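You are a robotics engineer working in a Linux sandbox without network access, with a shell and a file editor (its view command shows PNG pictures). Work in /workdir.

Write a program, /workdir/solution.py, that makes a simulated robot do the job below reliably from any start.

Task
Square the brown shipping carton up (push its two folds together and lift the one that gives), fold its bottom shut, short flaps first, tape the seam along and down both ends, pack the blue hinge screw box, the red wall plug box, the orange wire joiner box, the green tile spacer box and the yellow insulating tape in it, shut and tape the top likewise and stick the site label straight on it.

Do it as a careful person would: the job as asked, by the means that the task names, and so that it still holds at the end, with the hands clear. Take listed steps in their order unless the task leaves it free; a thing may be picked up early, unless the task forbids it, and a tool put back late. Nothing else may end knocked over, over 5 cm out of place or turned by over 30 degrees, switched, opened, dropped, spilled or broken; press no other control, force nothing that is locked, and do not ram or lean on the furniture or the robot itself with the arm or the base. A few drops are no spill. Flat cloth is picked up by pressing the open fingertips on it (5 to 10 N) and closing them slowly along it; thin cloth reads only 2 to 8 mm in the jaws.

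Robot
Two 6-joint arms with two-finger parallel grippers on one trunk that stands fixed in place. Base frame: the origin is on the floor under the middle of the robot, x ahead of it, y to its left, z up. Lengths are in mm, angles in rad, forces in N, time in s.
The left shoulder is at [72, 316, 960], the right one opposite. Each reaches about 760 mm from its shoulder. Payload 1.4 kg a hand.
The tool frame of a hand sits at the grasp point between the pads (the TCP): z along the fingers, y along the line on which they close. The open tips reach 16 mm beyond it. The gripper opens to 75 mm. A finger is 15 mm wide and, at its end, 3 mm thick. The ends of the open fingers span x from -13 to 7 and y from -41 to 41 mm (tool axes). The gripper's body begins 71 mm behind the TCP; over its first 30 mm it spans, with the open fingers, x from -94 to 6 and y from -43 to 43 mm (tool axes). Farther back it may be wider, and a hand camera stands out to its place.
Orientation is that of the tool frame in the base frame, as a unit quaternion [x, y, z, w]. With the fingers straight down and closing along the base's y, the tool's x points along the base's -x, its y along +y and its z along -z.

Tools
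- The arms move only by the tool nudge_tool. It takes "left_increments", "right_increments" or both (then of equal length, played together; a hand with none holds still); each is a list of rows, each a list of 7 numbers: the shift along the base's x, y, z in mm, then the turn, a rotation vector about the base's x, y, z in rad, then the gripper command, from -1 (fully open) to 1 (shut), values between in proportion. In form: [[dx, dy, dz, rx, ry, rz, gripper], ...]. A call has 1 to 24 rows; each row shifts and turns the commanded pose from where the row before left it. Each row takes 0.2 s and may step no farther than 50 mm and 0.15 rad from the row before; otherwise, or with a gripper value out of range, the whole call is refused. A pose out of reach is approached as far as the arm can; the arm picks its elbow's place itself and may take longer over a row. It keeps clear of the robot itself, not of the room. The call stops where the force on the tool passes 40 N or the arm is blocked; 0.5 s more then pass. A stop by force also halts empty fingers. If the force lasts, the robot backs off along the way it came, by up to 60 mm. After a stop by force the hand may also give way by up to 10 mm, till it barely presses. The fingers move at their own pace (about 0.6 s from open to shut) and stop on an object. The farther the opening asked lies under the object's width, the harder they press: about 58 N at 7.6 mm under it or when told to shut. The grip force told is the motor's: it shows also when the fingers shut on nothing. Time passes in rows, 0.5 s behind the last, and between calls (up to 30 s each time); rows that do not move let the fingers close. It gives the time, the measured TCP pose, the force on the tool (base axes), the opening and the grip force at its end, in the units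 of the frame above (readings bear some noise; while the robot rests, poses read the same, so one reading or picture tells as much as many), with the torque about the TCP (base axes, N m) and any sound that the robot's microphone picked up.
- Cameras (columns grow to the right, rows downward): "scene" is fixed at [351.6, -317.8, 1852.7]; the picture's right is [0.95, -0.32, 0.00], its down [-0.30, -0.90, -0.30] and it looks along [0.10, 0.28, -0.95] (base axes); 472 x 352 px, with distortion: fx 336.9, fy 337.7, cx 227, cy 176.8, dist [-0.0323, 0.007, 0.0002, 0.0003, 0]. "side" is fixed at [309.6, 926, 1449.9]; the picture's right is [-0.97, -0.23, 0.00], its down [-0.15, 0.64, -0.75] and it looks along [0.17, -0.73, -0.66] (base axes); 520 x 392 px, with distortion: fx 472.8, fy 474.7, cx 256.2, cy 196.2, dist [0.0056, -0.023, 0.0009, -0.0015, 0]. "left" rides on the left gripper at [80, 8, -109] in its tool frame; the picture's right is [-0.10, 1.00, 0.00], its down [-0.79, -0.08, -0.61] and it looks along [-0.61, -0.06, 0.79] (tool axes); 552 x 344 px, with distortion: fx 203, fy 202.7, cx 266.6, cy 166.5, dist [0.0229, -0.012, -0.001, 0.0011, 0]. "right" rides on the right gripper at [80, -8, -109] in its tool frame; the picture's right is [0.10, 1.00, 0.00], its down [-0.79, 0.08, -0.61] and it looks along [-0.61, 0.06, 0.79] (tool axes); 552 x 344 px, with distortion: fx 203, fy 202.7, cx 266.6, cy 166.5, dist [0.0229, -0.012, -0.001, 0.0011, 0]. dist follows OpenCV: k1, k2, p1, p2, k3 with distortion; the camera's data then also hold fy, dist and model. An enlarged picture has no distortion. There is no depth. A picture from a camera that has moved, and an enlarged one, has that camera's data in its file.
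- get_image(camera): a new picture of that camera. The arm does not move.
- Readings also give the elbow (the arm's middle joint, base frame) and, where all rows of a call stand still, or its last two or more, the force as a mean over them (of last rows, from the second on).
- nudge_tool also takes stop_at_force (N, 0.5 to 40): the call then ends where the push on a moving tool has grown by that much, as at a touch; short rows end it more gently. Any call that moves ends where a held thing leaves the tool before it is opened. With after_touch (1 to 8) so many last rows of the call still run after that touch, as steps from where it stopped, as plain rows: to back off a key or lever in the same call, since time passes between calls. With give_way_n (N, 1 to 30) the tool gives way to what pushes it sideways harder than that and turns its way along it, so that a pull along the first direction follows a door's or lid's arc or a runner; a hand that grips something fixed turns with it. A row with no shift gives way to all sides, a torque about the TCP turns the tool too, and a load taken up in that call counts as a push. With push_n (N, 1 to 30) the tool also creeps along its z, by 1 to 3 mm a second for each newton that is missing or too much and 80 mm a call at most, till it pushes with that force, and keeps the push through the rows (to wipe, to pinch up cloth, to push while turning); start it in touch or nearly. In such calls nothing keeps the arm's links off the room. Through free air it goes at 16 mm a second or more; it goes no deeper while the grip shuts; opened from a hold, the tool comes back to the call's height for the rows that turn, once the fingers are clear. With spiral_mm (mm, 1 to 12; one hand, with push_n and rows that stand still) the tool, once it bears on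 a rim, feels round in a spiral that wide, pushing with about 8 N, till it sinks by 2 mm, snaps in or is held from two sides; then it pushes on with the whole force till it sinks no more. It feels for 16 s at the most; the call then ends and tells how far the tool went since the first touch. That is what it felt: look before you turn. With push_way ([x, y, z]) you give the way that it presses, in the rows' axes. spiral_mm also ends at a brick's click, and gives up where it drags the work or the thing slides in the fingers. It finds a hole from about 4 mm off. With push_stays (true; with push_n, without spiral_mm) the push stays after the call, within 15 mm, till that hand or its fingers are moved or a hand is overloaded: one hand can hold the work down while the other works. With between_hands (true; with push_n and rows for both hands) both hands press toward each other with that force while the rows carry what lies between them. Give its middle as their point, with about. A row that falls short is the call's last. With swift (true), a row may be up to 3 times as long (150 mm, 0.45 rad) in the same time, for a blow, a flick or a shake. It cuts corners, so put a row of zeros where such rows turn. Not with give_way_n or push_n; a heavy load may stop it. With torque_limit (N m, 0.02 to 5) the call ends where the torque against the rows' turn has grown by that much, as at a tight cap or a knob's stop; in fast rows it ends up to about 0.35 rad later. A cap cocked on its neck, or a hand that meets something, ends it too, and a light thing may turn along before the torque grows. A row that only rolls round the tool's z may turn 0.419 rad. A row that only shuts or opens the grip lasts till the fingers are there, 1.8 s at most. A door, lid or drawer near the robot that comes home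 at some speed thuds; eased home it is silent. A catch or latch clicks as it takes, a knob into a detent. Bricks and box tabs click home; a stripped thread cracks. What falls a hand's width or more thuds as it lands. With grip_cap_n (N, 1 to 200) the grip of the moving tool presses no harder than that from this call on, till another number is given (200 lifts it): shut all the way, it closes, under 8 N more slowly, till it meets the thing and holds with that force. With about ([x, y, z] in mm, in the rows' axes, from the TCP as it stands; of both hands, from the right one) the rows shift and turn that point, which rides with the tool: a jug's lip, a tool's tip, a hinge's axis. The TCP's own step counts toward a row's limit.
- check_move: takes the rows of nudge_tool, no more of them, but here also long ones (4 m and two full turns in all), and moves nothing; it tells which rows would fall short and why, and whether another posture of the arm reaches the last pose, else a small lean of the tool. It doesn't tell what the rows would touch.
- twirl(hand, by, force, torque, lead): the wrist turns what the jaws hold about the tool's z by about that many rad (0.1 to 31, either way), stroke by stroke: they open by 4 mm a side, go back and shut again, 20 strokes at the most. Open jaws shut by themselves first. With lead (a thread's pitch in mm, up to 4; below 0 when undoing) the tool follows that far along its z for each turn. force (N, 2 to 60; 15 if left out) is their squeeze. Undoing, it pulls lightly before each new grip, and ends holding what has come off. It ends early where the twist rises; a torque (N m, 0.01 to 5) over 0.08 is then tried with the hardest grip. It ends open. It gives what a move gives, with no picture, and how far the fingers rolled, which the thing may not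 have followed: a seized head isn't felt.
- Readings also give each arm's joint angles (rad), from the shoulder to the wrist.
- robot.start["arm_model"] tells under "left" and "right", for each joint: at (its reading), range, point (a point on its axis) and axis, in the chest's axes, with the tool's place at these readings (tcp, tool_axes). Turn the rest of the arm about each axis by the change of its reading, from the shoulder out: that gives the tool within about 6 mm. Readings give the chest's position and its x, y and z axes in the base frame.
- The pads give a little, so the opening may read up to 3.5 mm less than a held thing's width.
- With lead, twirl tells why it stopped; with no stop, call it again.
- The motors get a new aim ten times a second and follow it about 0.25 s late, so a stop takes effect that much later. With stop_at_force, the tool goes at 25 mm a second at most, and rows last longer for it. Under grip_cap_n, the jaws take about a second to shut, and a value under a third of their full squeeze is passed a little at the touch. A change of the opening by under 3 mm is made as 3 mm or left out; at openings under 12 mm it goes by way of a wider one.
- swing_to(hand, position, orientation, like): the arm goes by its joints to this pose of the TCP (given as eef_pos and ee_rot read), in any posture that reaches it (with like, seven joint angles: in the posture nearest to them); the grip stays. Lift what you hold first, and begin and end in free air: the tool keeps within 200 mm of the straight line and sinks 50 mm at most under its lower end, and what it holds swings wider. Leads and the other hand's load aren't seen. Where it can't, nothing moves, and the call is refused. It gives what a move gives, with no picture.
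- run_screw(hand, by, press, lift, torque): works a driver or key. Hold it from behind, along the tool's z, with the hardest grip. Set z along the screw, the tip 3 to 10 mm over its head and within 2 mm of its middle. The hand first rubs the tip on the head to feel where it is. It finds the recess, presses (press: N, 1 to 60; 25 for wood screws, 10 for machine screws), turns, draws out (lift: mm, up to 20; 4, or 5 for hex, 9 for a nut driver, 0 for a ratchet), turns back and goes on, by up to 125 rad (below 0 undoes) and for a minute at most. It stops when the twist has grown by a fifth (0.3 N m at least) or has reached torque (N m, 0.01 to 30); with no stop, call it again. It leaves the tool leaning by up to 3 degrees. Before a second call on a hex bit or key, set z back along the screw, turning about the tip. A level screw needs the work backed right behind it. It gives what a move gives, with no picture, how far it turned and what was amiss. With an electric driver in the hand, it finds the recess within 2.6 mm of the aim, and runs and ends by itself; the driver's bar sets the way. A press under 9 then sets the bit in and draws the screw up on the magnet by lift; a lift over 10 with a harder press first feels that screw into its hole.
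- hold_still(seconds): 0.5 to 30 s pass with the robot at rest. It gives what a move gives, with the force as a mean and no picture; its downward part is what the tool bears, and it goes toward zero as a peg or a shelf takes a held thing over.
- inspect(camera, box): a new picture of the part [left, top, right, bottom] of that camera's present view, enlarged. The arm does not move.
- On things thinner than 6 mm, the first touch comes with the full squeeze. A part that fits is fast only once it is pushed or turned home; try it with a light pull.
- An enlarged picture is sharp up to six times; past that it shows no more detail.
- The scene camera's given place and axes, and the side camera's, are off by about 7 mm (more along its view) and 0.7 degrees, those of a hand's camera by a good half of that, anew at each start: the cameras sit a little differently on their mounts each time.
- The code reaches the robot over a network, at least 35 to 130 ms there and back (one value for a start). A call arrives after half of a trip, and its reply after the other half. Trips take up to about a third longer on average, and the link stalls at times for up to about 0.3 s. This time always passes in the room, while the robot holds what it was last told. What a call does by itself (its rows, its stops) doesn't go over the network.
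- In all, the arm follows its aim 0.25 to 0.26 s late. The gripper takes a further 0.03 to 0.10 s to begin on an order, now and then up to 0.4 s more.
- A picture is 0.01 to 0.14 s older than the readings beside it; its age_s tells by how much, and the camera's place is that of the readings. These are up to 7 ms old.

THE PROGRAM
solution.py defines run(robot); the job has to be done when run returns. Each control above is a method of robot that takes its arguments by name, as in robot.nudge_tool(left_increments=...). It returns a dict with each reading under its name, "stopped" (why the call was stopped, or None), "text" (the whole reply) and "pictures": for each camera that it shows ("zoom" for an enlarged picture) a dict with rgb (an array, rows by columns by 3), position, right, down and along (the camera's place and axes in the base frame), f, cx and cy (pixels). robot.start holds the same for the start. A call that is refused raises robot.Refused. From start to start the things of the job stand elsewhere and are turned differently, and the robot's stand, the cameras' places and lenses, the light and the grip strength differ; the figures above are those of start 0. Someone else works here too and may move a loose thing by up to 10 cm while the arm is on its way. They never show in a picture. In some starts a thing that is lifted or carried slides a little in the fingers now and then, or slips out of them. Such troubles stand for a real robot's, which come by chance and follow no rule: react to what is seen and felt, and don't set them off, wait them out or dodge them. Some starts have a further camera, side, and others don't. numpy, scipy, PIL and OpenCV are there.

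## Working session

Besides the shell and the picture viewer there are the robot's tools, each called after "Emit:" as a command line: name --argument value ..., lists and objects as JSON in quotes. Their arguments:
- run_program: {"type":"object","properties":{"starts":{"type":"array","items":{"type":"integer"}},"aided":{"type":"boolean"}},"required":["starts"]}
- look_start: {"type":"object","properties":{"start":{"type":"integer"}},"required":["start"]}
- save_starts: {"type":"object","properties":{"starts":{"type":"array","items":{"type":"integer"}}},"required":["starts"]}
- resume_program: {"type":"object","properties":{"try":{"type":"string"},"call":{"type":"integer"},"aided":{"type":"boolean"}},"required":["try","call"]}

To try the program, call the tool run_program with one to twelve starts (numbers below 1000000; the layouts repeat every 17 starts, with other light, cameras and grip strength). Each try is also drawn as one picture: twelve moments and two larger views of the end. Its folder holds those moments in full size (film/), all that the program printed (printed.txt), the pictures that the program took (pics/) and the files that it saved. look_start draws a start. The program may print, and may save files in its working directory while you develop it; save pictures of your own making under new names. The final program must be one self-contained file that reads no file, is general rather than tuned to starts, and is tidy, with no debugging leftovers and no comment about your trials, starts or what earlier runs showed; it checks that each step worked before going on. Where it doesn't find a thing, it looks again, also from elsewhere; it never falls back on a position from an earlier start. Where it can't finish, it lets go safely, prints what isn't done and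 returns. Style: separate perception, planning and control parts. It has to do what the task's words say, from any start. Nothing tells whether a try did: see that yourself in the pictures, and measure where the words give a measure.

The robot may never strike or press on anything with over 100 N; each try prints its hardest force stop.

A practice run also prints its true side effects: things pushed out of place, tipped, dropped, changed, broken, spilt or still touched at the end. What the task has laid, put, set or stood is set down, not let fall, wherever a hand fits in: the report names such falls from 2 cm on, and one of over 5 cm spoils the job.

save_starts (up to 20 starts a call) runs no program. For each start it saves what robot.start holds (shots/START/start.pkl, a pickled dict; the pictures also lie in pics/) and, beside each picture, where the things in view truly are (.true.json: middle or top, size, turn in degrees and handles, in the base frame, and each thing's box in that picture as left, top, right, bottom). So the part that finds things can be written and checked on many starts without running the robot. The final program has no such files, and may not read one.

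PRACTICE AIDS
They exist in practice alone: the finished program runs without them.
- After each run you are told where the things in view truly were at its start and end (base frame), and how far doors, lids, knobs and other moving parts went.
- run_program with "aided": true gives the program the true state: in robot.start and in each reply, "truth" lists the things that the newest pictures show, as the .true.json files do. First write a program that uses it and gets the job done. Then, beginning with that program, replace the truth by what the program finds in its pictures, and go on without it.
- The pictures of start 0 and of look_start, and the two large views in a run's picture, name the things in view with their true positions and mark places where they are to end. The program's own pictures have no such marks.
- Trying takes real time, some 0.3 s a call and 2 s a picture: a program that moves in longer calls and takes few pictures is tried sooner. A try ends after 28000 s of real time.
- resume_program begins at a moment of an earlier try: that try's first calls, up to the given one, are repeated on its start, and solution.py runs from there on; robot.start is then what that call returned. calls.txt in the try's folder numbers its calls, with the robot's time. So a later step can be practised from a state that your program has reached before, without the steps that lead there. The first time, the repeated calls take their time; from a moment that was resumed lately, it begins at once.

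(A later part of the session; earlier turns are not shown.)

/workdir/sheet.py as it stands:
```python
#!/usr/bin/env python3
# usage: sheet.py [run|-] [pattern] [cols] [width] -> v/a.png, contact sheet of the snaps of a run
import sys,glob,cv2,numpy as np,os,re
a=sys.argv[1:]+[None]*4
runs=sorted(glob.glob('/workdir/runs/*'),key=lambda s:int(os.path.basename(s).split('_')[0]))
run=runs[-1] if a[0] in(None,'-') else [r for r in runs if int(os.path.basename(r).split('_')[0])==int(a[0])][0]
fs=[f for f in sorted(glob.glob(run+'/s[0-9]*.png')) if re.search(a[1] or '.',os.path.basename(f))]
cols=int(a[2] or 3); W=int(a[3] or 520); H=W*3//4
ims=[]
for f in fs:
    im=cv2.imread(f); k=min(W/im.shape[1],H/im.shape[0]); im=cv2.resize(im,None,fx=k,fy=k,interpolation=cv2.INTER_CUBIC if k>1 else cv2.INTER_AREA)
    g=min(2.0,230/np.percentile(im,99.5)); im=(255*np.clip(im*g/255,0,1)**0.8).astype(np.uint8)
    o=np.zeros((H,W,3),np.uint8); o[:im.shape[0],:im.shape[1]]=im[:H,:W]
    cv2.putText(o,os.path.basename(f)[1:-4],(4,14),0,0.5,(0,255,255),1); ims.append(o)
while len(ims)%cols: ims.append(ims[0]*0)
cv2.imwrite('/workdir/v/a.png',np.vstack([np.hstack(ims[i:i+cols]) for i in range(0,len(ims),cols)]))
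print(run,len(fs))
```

Emit:
resume_program --try "031_start8" --call 89 --aided true

```text
start 8: the program ran to its end; ended at 192 s after 37 calls; force stops 0; side effects: none; picture: runs/032_start8/film.png
truly, at the start (base frame, mm): brown shipping carton middle [470.0, 0.0, 742.0], turned -90.0 degrees; blue hinge screw box middle [334.0, 324.0, 759.0], turned 128.0 degrees; brown shipping carton inside top [425.0, 0.0, 828.0], turned -90.0 degrees; red wall plug box middle [338.0, 191.0, 760.0], turned 36.0 degrees; orange wire joiner box middle [647.0, 234.0, 758.0], turned 154.0 degrees; green tile spacer box middle [455.0, 246.0, 757.0], turned -9.0 degrees; yellow insulating tape middle [480.0, 332.0, 749.0], turned 23.0 degrees; site label middle [390.0, -515.0, 815.0], turned -90.0 degrees; brown shipping carton back bottom flap middle [376.0, -170.0, 752.0], turned to 0.0 degrees (shut 90.0, open 0.0); brown shipping carton front bottom flap middle [376.0, 0.0, 742.0], turned to 0.0 degrees (shut 90.0, open 0.0); brown shipping carton back wall middle [470.0, -170.0, 752.0], turned to 178.0 degrees (shut 90.0, open 0.0); brown shipping carton left bottom flap middle [380.0, 35.0, 749.0], turned to 0.0 degrees (shut 90.0, open 0.0); brown shipping carton left wall middle [470.0, 35.0, 749.0], turned to 2.0 degrees (shut 90.0, open 0.0); brown shipping carton back top flap middle [564.0, -170.0, 752.0], turned to 0.0 degrees (shut 90.0, open 0.0); brown shipping carton right top flap middle [560.0, -205.0, 745.0], turned to -0.0 degrees (shut 90.0, open 0.0); brown shipping carton left top flap middle [560.0, 35.0, 749.0], turned to 0.0 degrees (shut 90.0, open 0.0)
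truly, at the end (base frame, mm): brown shipping carton middle [381.0, 93.0, 876.0], turned -93.0 degrees; blue hinge screw box middle [334.0, 324.0, 759.0], turned 128.0 degrees; brown shipping carton inside top [468.0, 89.0, 921.0], turned -93.0 degrees; red wall plug box middle [334.0, 200.0, 760.0], turned 43.0 degrees; orange wire joiner box middle [647.0, 234.0, 758.0], turned 154.0 degrees; green tile spacer box middle [455.0, 246.0, 757.0], turned -9.0 degrees; yellow insulating tape middle [480.0, 332.0, 749.0], turned 23.0 degrees; site label middle [390.0, -515.0, 815.0], turned -90.0 degrees; brown shipping carton left bottom flap middle [470.0, 175.0, 955.0], turned to 42.9 degrees (shut 90.0, open 0.0); brown shipping carton front bottom flap middle [380.0, 93.0, 970.0], turned to -1.5 degrees (shut 90.0, open 0.0); brown shipping carton back bottom flap middle [553.0, 71.0, 970.0], turned to 0.5 degrees (shut 90.0, open 0.0); brown shipping carton right bottom flap middle [462.0, -33.0, 966.0], turned to 9.0 degrees (shut 90.0, open 0.0); brown shipping carton left wall middle [473.0, 204.0, 876.0], turned to 85.2 degrees (shut 90.0, open 0.0); brown shipping carton right wall middle [461.0, -40.0, 876.0], turned to 85.2 degrees (shut 90.0, open 0.0); brown shipping carton back wall middle [553.0, 71.0, 876.0], turned to 94.8 degrees (shut 90.0, open 0.0); brown shipping carton left top flap middle [473.0, 204.0, 787.0], turned to -0.0 degrees (shut 90.0, open 0.0)
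truly, parts that move: brown shipping carton back bottom flap turns from 90 (shut) to 0 (open) degrees: 0 at the start, -8.4 to 2.2 on the way, 0.5 at the end; brown shipping carton front bottom flap turns from 90 (shut) to 0 (open) degrees: 0 at the start, -1.7 to 0 on the way, -1.5 at the end; brown shipping carton back wall turns from 90 (shut) to 0 (open) degrees: 178 at the start, 89.4 to 178 on the way, 94.8 at the end; brown shipping carton left bottom flap turns from 90 (shut) to 0 (open) degrees: 0 at the start, -0.8 to 75.2 on the way, 42.9 at the end; brown shipping carton left wall turns from 90 (shut) to 0 (open) degrees: 2 at the start, 2 to 90.6 on the way, 85.2 at the end; brown shipping carton back top flap turns from 90 (shut) to 0 (open) degrees: 0 at the start, 0 to 0 on the way, 0 at the end; brown shipping carton right top flap turns from 90 (shut) to 0 (open) degrees: -0 at the start, -0 to -0 on the way, 0 at the end; brown shipping carton left top flap turns from 90 (shut) to 0 (open) degrees: 0 at the start, 0 to 0 on the way, -0 at the end
```

```bash
cd /workdir; ./lg | cut -c1-220 ; ./sheet.py - 'a_|trued|f90|f130|f0' 4 400
```

```text
CARTON carton [360.0, 2.0, 876.0] yaw -83.0 tilt 90 bbf=1.4 bw=104.1 fbf=0 lbf=-0.8 lw=75.9 rbf=-0.1 rtf=0 rw=75.9
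TRUE carton shear -13 [446.9 -8.7 876.1] x [-4.2 99.9 -0.1] z [1.3 0. -100. ] n 9 res 14.3
 #92 t132 nudge L [524.9 12.8 1051.2] F[2.7 -0.6 1. ] w40.1 R [471. -224.9 927.8] F[0.7 -0.3 -0.2] w40.1
 travel left clear 23 -> 26 margin 0.19
 #93 t137 nudge L [419.9 109.1 1048.1] F[3. -0.6 1.3] w40.1 R [470.9 -224.9 927.8] F[0.5 0. -0.1] w40.1
 travel right clear 66 -> 26 margin 0.11
 #94 t145 nudge L [420.1 109.6 1047.7] F[-0.8 0.5 -0.7] w40.1 R [484.6 -152.4 1060.9] F[-4.1 -2.8 -3.2] w40.1
 #95 t146 nudge L [420.1 109.7 1047.8] F[0.4 -0.5 0.4] w40.1 R [447.5 -133.7 1046.2] F[2.8 0.9 2.3] w40.1
 #96 t147 nudge L [434.5 110.7 1000.4] F[1.6 -1.3 2. ] w40.1 R [460.4 -130.3 996.4] F[-0.8 -1.1 -0.8] w40.1
 #97 t150 nudge L [434.5 109.8 1000. ] F[0. -0.2 -0.1] w2.9 R [461.1 -129.2 994.4] F[0.1 0.4 0.3] w3.0
CARTON carton [358.0, -6.0, 877.0] yaw -83.0 tilt 90 bbf=1.4 bw=101.7 fbf=0 lbf=-0.2 lw=78.3 rbf=1.8 rtf=0 rw=78.3
TRUE carton shear -11 [445.7 -12.9 876.4] x [-5.7 99.8 -0. ] z [1. 0. -100.] n 9 res 12.0
 #99 t152 nudge L [449.5 110.1 1001.3] F[2.3 -1.7 1.6] w2.9 R [452.4 -130.7 994.6] F[1.2 1. 2.5] w3.0
CARTON carton [361.0, -15.0, 878.0] yaw -89.0 tilt 90 bbf=1.4 bw=90.3 fbf=0 lbf=-0.4 lw=89.7 rbf=1.5 rtf=0 rw=89.7
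TRUE carton shear -0 [448. -13.4 877.3] x [-2. 100. 0.5] z [-0.4 0.5 -100. ] n 9 res 0.7
 #101 t154 nudge L [449.6 110.1 1000.9] F[-1.5 0.6 -0.5] w29.9 R [450.9 -131.7 993.4] F[1.6 0.8 0.9] w30.0
 #102 t155 nudge L [434.5 109.7 1048.6] F[-2.9 1.9 -1.8] w29.9 R [436.3 -132.4 1037.5] F[-1.8 -1.1 -2.6] w30.0
CARTON carton [361.0, -14.0, 876.0] yaw -89.0 tilt 90 bbf=1.4 bw=90.3 fbf=0 lbf=-0.3 lw=89.7 rbf=1.4 rtf=0 rw=89.7
TRUE carton shear -0 [448. -13.1 876.1] x [-1.5 100. -0.2] z [0. -0.2 -100. ] n 9 res 0.7
 #104 t156 nudge L [435.1 110.4 1047. ] F[-0.8 0.8 -0.8] w0.0 R [436.1 -132.6 1040.5] F[-0.3 -0.2 -0.6] w0.0
 travel left clear 22 -> 18 margin 0.68
 #105 t162 nudge L [446.5 143.3 995.3] F[3.3 -0.4 0.9] w0.0 R [436.2 -132.4 1040.6] F[-0.9 -1.1 -0.2] w0.0
 travel right clear 16 -> 19 margin 0.61
 #106 t167 nudge L [446.5 143.7 995. ] F[0.4 -0.7 0.9] w0.0 R [445.2 -174.1 989.5] F[3.2 0.6 0.6] w0.0
 #107 t169 nudge L [451.3 107.9 990.8] F[-3.4 5.1 -0.6] w0.0 R [448.4 -139.4 983.7] F[-0.8 -4.7 0.8] w0.0
CARTON carton [361.0, -15.0, 876.0] yaw -89.0 tilt 90 bbf=1.4 bw=90.5 fbf=0 lbf=13.2 lw=89.5 rbf=11.5 rtf=0 rw=89.5
TRUE carton shear -0 [448. -14.1 876.1] x [-1.5 100. -0.2] z [0. -0.2 -100. ] n 9 res 0.7
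 #109 t171 nudge L [448. 139.8 993.2] F[-1.7 -0.5 -1.7] w0.0 R [446. -168.6 989.2] F[1. 0.5 0.7] w0.0
CARTON carton [361.0, -15.0, 876.0] yaw -89.0 tilt 90 bbf=1.4 bw=90.5 fbf=0 lbf=1.4 lw=89.5 rbf=1.4 rtf=0 rw=89.5
TRUE carton shear -0 [448. -14.1 876.1] x [-1.5 100. -0.2] z [0. -0.2 -100. ] n 9 res 0.7
 #111 t173 nudge L [453. 87.1 975. ] F[-2. 5. 0.4] w0.0 R [455.3 -126.3 970.1] F[-3.2 -7.2 2.6] w0.0
CARTON carton [362.0, -4.0, 876.0] yaw -89.0 tilt 90 bbf=0.9 bw=93.6 fbf=-0.3 lbf=43.2 lw=86.4 rbf=23.1 rtf=0 rw=86.4
TRUE carton shear -3 [448.8 -7.8 876.1] x [-0.2 100. -0.2] z [0.4 -0.2 -100. ] n 9 res 4.0
 #113 t176 nudge L [446.1 129.6 995.2] F[0.9 -0.6 0.5] w0.0 R [445.8 -158.9 990.7] F[2.6 0.1 0.5] w0.0
CARTON carton [359.0, -3.0, 876.0] yaw -86.0 tilt 90 bbf=0.9 bw=95.1 fbf=-0.4 lbf=19.4 lw=84.9 rbf=8.3 rtf=0 rw=84.9
TRUE carton shear -5 [446.1 -4.7 876.1] x [-3.6 99.9 -0.1] z [0.5 -0.1 -100. ] n 9 res 5.5
 #115 t178 nudge L [457. 76.6 956.4] F[-2.6 5.4 4.4] w0.0 R [454.2 -111.7 947.5] F[1. -7.3 6.5] w0.0
CARTON carton [369.0, 16.0, 876.0] yaw -88.0 tilt 90 bbf=0.5 bw=92.7 fbf=-1.7 lbf=75.2 lw=87.3 rbf=22.5 rtf=0 rw=87.3
TRUE carton shear -2 [455.8 14.9 876.1] x [-1.8 100. -0.2] z [0.3 -0.1 -100. ] n 9 res 2.6
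 #117 t180 nudge L [449.1 130.3 995.2] F[1.9 0.2 0.8] w0.0 R [446.2 -158.9 989.5] F[2. 0. 1.2] w0.0
CARTON carton [364.0, 27.0, 876.0] yaw -90.0 tilt 90 bbf=0.5 bw=94 fbf=-1.5 lbf=37.4 lw=86 rbf=8.8 rtf=0 rw=86
TRUE carton shear -4 [451.3 20.9 876.1] x [2.1 100. -0.1] z [0.4 -0.2 -100. ] n 9 res 4.3
 #119 t183 nudge L [451.1 61.7 930.6] F[0.4 0.2 1.1] w0.0 R [452.8 -87.6 932.8] F[-0.5 -1.2 3.3] w0.0
CARTON carton [377.0, 68.0, 876.0] yaw -92.0 tilt 90 bbf=0.5 bw=93.8 fbf=-1.5 lbf=43.1 lw=86.2 rbf=16.7 rtf=0 rw=86.2
TRUE carton shear -3 [463.9 60.5 876.1] x [4.5 99.9 -0.1] z [0.4 -0.1 -100. ] n 9 res 3.7
 #121 t186 nudge L [445.8 130. 995.6] F[1.3 -0.6 1.1] w0.0 R [446.2 -158.6 989.5] F[1.2 -0.1 0.6] w0.0
CARTON carton [376.0, 75.0, 876.0] yaw -93.0 tilt 90 bbf=0.5 bw=94.1 fbf=-1.5 lbf=43 ltf=-0 lw=85.9 rbf=8.9 rw=85.9
TRUE carton shear -4 [461.7 65.1 876.1] x [6.9 99.8 0.2] z [-0.4 0.2 -100. ] n 9 res 4.1
 #123 t189 nudge L [448.2 68.1 909.4] F[-2.6 1. -0.1] w0.0 R [448.6 -93.7 906.5] F[-0.2 -0.1 0. ] w0.0
CARTON carton [381.0, 92.0, 876.0] yaw -93.0 tilt 90 bbf=0.5 bw=94.7 fbf=-1.5 lbf=42.9 lw=85.3 rbf=9 rtf=0 rw=85.3
TRUE carton shear -4 [467.4 80.9 876.1] x [7.2 99.7 -0.2] z [0.4 -0.2 -100. ] n 9 res 4.8
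 #125 t192 nudge L [447.2 130.6 994.9] F[0.8 0.8 0.3] w0.0 R [446.2 -158.4 990.4] F[0.8 0.2 0.8] w0.0
CARTON carton [381.0, 93.0, 876.0] yaw -93.0 tilt 90 bbf=0.5 bw=94.8 fbf=-1.5 lbf=42.9 ltf=-0 lw=85.2 rbf=9 rw=85.2
TRUE carton shear -4 [466.6 82.1 876.1] x [7.2 99.7 0.2] z [-0.4 0.2 -100. ] n 9 res 4.8
/workdir/runs/032_start8 8
```

```bash
cd /workdir; ls; ls src exp; wc -l src/* exp/*
```

```text
__pycache__
exp
lg
mk.sh
pics
runs
sheet.py
shots
solution.py
src
start0
v
exp:
common.py
e1.py
e2.py
e3.py
e4.py
e5.py
g1.py
g2.py
g3.py
h1.py
h2.py
h3.py
h4.py
lib1.py
offline.py
t_gun.py
t_ik.py
t_ortho.py
t_route.py
t_stiff.py
t_turn.py
t_turn2.py
t_turn3.py
t_turn4.py

src:
a_geom.py
b_arms.py
c_camera.py
d_clear.py
e_model.py
f_route.py
z_dev.py
  164 src/a_geom.py
   80 src/b_arms.py
   49 src/c_camera.py
   74 src/d_clear.py
   22 src/e_model.py
   96 src/f_route.py
   95 src/z_dev.py
   63 exp/common.py
   32 exp/e1.py
   28 exp/e2.py
   17 exp/e3.py
   31 exp/e4.py
   13 exp/e5.py
   27 exp/g1.py
   11 exp/g2.py
   21 exp/g3.py
   15 exp/h1.py
   13 exp/h2.py
   11 exp/h3.py
   16 exp/h4.py
   82 exp/lib1.py
   23 exp/offline.py
   35 exp/t_gun.py
   23 exp/t_ik.py
   11 exp/t_ortho.py
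   18 exp/t_route.py
   27 exp/t_stiff.py
   48 exp/t_turn.py
   15 exp/t_turn2.py
   15 exp/t_turn3.py
   11 exp/t_turn4.py
 1186 total
```

View /workdir/v/a.png

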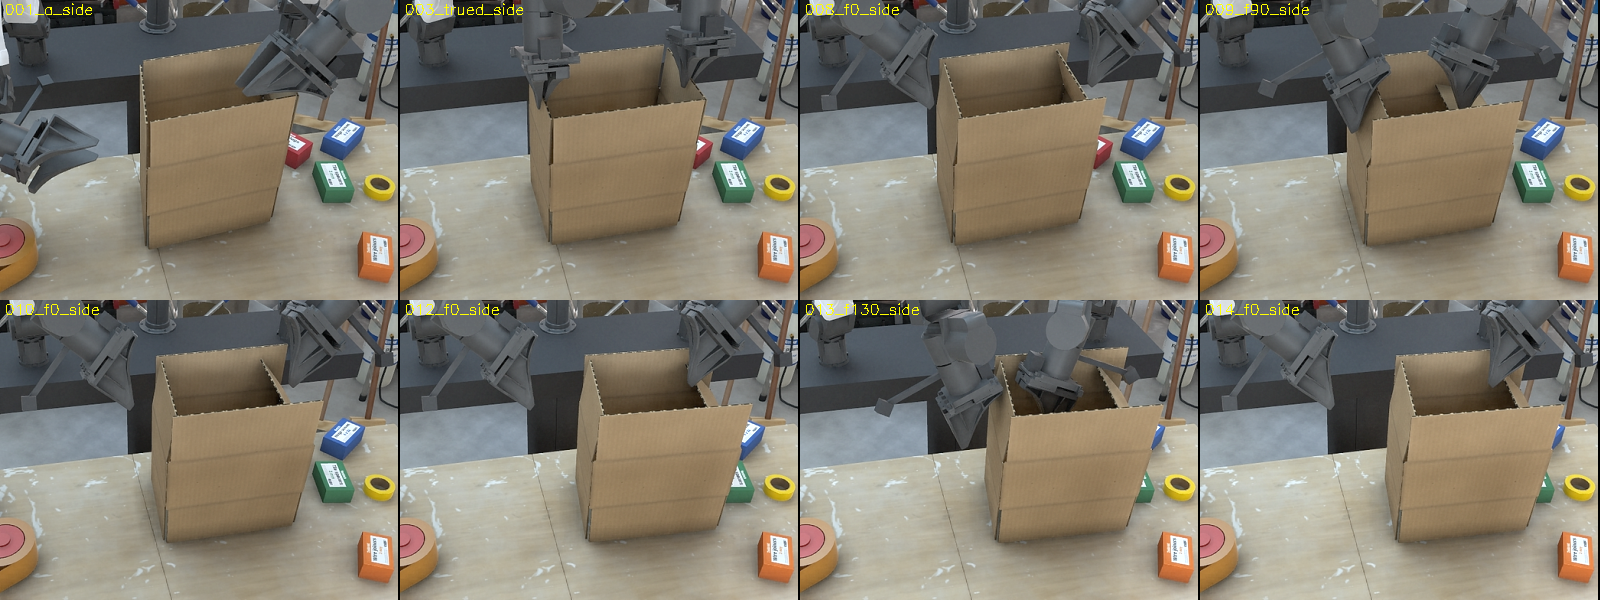

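```bash
cd /workdir; cat src/a_geom.py src/b_arms.py src/c_camera.py
```

```text
import functools
import math
import numpy as np
import cv2
from scipy.optimize import least_squares
from scipy.spatial.distance import cdist
from scipy.spatial.transform import Rotation

# ======================================================================================
# Geometry
# ======================================================================================
X, Y, Z = np.eye(3)
rad, deg = math.radians, math.degrees


def vec(*v):
    return np.array(v, float)


def unit(v):
    v = np.asarray(v, float)
    return v / max(np.linalg.norm(v), 1e-12)


def norm(v):
    return float(np.linalg.norm(v))


def wrap(a, period=2 * math.pi):
    return (a + period / 2) % period - period / 2


def rot(axis, angle):
    return cv2.Rodrigues(unit(axis) * angle)[0]


def exp_rot(rv):
    return cv2.Rodrigues(np.array(rv, float))[0]


def log_rot(R):
    return Rotation.from_matrix(R).as_rotvec()


class Pose:
    """A rigid frame: position p (mm) and axes R (columns)."""

    def __init__(self, p=(0, 0, 0), R=None):
        self.p = np.array(p, float)
        self.R = np.eye(3) if R is None else np.array(R, float)

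    def __mul__(self, other):
        if isinstance(other, Pose):
            return Pose(self.p + self.R @ other.p, self.R @ other.R)
        return np.asarray(other, float) @ self.R.T + self.p

    def inv(self):
        return Pose(-self.R.T @ self.p, self.R.T)

    def moved(self, d):
        return Pose(self.p + d, self.R)

    def turned(self, R, about):
        return Pose(about + R @ (self.p - about), R @ self.R)

    def blend(self, other, t):
        return Pose(self.p + t * (other.p - self.p), exp_rot(t * log_rot(other.R @ self.R.T)) @ self.R)

    def angle_to(self, other):
        return norm(log_rot(other.R @ self.R.T))

    @property
    def yaw(self):
        return math.atan2(self.R[1, 0], self.R[0, 0])


def flat_pose(x, y, z, yaw):
    return Pose((x, y, z), rot(Z, yaw))


def tool_axes(along, camera_side):
    """Tool axes with the fingers pointing `along` and the hand camera toward `camera_side`."""
    z = unit(along)
    x = unit(np.asarray(camera_side, float) - z * np.dot(camera_side, z))
    return np.column_stack([x, np.cross(z, x), z])


# ======================================================================================
# Arm kinematics (six joints: yaw, three pitches, wrist yaw, roll)
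# ======================================================================================
SIDE = {'left': 1.0, 'right': -1.0}
HANDS = ('left', 'right')
JOINT_LOW = vec(-2.58309, -1.53589, 0.03491, -1.53589, 0.03491, -2.05949)
JOINT_HIGH = vec(3.01942, 2.05949, 3.05433, 1.53589, 3.10669, 2.05949)
UPPER_ARM, FOREARM, FOREARM_BEND = 264.0, math.hypot(245, 60), math.atan2(60, 245)
WRIST_LINK, TCP_FROM_WRIST = 74.0, vec(44.0, 0, 166.3)
TOOL_AT_ZERO = np.array([[0., 0, 1], [0, 1, 0], [-1, 0, 0]])


def arm_base(hand):
    return vec(60, 300 * SIDE[hand], 960)


def arm_frames(hand, q):
    """Shoulder, elbow, wrist-pitch and wrist-centre points, and the tool pose, at joints q."""
    s = SIDE[hand]
    R = rot(Z, -s * q[0])
    shoulder = arm_base(hand) + R @ vec(20, 0, 0)
    R = R @ rot(Y, q[1])
    elbow = shoulder + R @ vec(0, 0, UPPER_ARM)
    R = R @ rot(Y, q[2] - math.pi / 2)
    pitch = elbow + R @ vec(245, 0, 60)
    R = R @ rot(Y, q[3])
    wrist = pitch + R @ vec(WRIST_LINK, 0, 0)
    R = R @ rot(Z, s * (q[4] - math.pi / 2)) @ rot(X, -s * q[5]) @ TOOL_AT_ZERO
    return shoulder, elbow, pitch, wrist, Pose(wrist + R @ TCP_FROM_WRIST, R)


def solve_arm(hand, pose):
    """Joint angles for a tool pose, and the margin to the nearest joint end (negative: out of reach)."""
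    s = SIDE[hand]
    w = pose.p - pose.R @ TCP_FROM_WRIST - arm_base(hand)
    yaw = math.atan2(w[1], w[0])
    cy, sy = math.cos(yaw), math.sin(yaw)
    M = np.array([[cy, sy, 0], [-sy, cy, 0], [0, 0, 1]]) @ pose.R @ TOOL_AT_ZERO.T
    swing = math.asin(max(-1.0, min(1.0, M[1, 0])))
    pitch = math.atan2(-M[2, 0], M[0, 0])
    roll = math.atan2(-M[1, 2], M[1, 1])
    r = math.hypot(w[0], w[1]) - 20 - WRIST_LINK * math.cos(pitch)
    h = w[2] + WRIST_LINK * math.sin(pitch)
    c = (r * r + h * h - UPPER_ARM ** 2 - FOREARM ** 2) / (2 * UPPER_ARM * FOREARM)
    bend = math.acos(max(-1.0, min(1.0, c)))
    shoulder = math.atan2(r, h) - math.atan2(FOREARM * math.sin(bend), UPPER_ARM + FOREARM * math.cos(bend))
    elbow = bend + FOREARM_BEND
    q = vec(-s * yaw, shoulder, elbow, wrap(pitch - shoulder - elbow + math.pi / 2), math.pi / 2 + s * swing, -s * roll)
    margin = min(np.min(q - JOINT_LOW), np.min(JOINT_HIGH - q), bend - 0.12 if c < 1 else -0.12 - (c - 1))
    return q, float(margin)


JOINT_STIFFNESS = vec(80, 80, 80, 10, 10, 10)  # N m / rad


def joint_axes(hand, q):
    """A point on each joint's axis, and the axis."""
    s = SIDE[hand]
    shoulder, elbow, pitch, wrist, tool = arm_frames(hand, q)
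    base = rot(Z, -s * q[0])
    across = base @ Y
    swing = s * (base @ rot(Y, q[1] + q[2] + q[3] - math.pi / 2) @ Z)
    points = np.array([arm_base(hand), shoulder, elbow, pitch, wrist, wrist])
    return points, np.array([-s * Z, across, across, across, swing, -s * tool.R[:, 2]])


def point_jacobian(hand, q, point):
    """Motion of a point on the tool (m) for each joint (rad), 3 x 6."""
    points, axes = joint_axes(hand, q)
    return np.cross(axes, point - points).T / 1000


def pressing(hand, pose, loads):
    """The aim that makes the soft arm rest at `pose` while it exerts the (force, point) loads."""
    q = solve_arm(hand, pose)[0]
    torque = sum(point_jacobian(hand, q, point).T @ np.asarray(force, float) for force, point in loads)
    return arm_frames(hand, q + torque / JOINT_STIFFNESS)[4]


# ======================================================================================
# Control: moving the arms
# ======================================================================================
OPEN, SHUT = -1.0, 1.0


def opening(mm):
    """Gripper command for an opening in mm."""
    return float(np.clip(1 - 2 * mm / 75.0, -1, 1))


class Arms:
    """Keeps track of the commanded poses and turns paths of poses into calls of nudge_tool."""

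    def __init__(self, robot):
        self.robot = robot
        self.reply = robot.start
        self.aim = {h: self.read(h) for h in HANDS}
        self.grip = {h: opening(self.width(h)) for h in HANDS}

    def read(self, hand):
        r = self.reply
        return Pose(r[hand + '_eef_pos'], Rotation.from_quat(r[hand + '_ee_rot']).as_matrix())

    def width(self, hand):
        return self.reply[hand + '_grip_width']

    def force(self, hand):
        return np.array(self.reply.get(hand + '_mean force', self.reply[hand + '_wrist_force']), float)

    def joints(self, hand):
        return np.delete(np.array(self.reply[hand + '_joint angles'], float), 2)

    def rest(self, seconds=0.5):
        self.reply = self.robot.hold_still(seconds=seconds)

    def play(self, paths, grips=None, **options):
        """Play one pose per row for each hand in `paths`; returns why it stopped, or None."""
        count = len(next(iter(paths.values())))
        for first in range(0, count, 24):
            rows = {}
            for hand, path in paths.items():
                rows[hand + '_increments'] = []
                for i in range(first, min(first + 24, count)):
                    if grips and hand in grips:
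                        self.grip[hand] = grips[hand][i]
                    step = np.r_[path[i].p - self.aim[hand].p, log_rot(path[i].R @ self.aim[hand].R.T), self.grip[hand]]
                    rows[hand + '_increments'].append([round(float(v), 5) for v in step])
                    self.aim[hand] = path[i]
            self.reply = self.robot.nudge_tool(**rows, **options)
            short = [h for h in paths if h + ' hand out of reach' in self.reply['text']]
            if self.reply['stopped'] or short:
                for hand in paths if self.reply['stopped'] else short:
                    self.aim[hand] = self.read(hand)
                return self.reply['stopped'] or 'fell short'
        return None

    def move(self, left=None, right=None, step=30.0, turn=0.13, **options):
        """Go through poses on straight lines; with both hands, their poses are reached together."""
        goals = {h: g if isinstance(g, list) else [g] for h, g in (('left', left), ('right', right)) if g is not None}
        legs = max(len(g) for g in goals.values())
        paths = {h: [] for h in goals}
        at = {h: self.aim[h] for h in goals}
        for k in range(legs):
            to = {h: g[min(k, len(g) - 1)] for h, g in goals.items()}
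            n = max(max(norm(to[h].p - at[h].p) / step, at[h].angle_to(to[h]) / turn) for h in goals)
            n = max(1, math.ceil(n - 1e-6))
            for h in goals:
                paths[h] += [at[h].blend(to[h], (i + 1) / n) for i in range(n)]
            at = to
        return self.play(paths, **options)

    def go(self, hand, goal, **options):
        return self.move(**{hand: goal}, **options)

    def set_grip(self, rows=1, cap=None, **grips):
        options = {} if cap is None else {'grip_cap_n': cap}
        return self.play({h: [self.aim[h]] * rows for h in grips}, {h: [g] * rows for h, g in grips.items()}, **options)


# ======================================================================================
# Perception: cameras
# ======================================================================================
TABLE_Z = 740.0


class View:
    """A picture with the pinhole camera that took it."""

    def __init__(self, picture):
        self.rgb = np.ascontiguousarray(picture['rgb'])
        axes = np.column_stack([picture['right'], picture['down'], picture['along']])
        self.pose = Pose(picture['position'], Rotation.from_matrix(axes).as_matrix())
        self.K = np.array([[picture['f'], 0, picture['cx']], [0, picture.get('fy', picture['f']), picture['cy']], [0, 0, 1.]])
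        self.dist = np.array(picture.get('dist', np.zeros(5)), float)
        self.size = self.rgb.shape[1::-1]

    def project(self, points):
        c = self.pose.inv() * np.asarray(points, float)
        depth = np.maximum(c[..., 2], 1e-3)
        x, y = np.clip(c[..., 0] / depth, -9, 9), np.clip(c[..., 1] / depth, -9, 9)
        k1, k2, p1, p2 = self.dist[:4]
        r2 = np.minimum(x * x + y * y, 2.8)
        g = 1 + k1 * r2 + k2 * r2 * r2
        u = x * g + 2 * p1 * x * y + p2 * (r2 + 2 * x * x)
        v = y * g + p1 * (r2 + 2 * y * y) + 2 * p2 * x * y
        return np.stack([self.K[0, 0] * u + self.K[0, 2], self.K[1, 1] * v + self.K[1, 2]], -1)

    def normalised(self, pixels):
        pixels = np.asarray(pixels, float)
        return cv2.undistortPoints(pixels.reshape(-1, 1, 2), self.K, self.dist).reshape(pixels.shape)

    def rays(self, pixels):
        n = self.normalised(pixels)
        return np.concatenate([n, np.ones(n.shape[:-1] + (1,))], -1) @ self.pose.R.T

    def on_level(self, pixels, z):
        d = self.rays(pixels)
        return self.pose.p + d * ((z - self.pose.p[2]) / d[..., 2])[..., None]

    def inside(self, pixels, margin=0):
        return np.all((pixels >= margin) & (pixels <= np.array(self.size) - 1 - margin), -1)

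    def sample(self, points, image=None):
        """Colours at a 2-D array of points in space."""
        uv = self.project(points).astype(np.float32)
        return cv2.remap(self.rgb if image is None else image, uv[..., 0], uv[..., 1], cv2.INTER_LINEAR)
```

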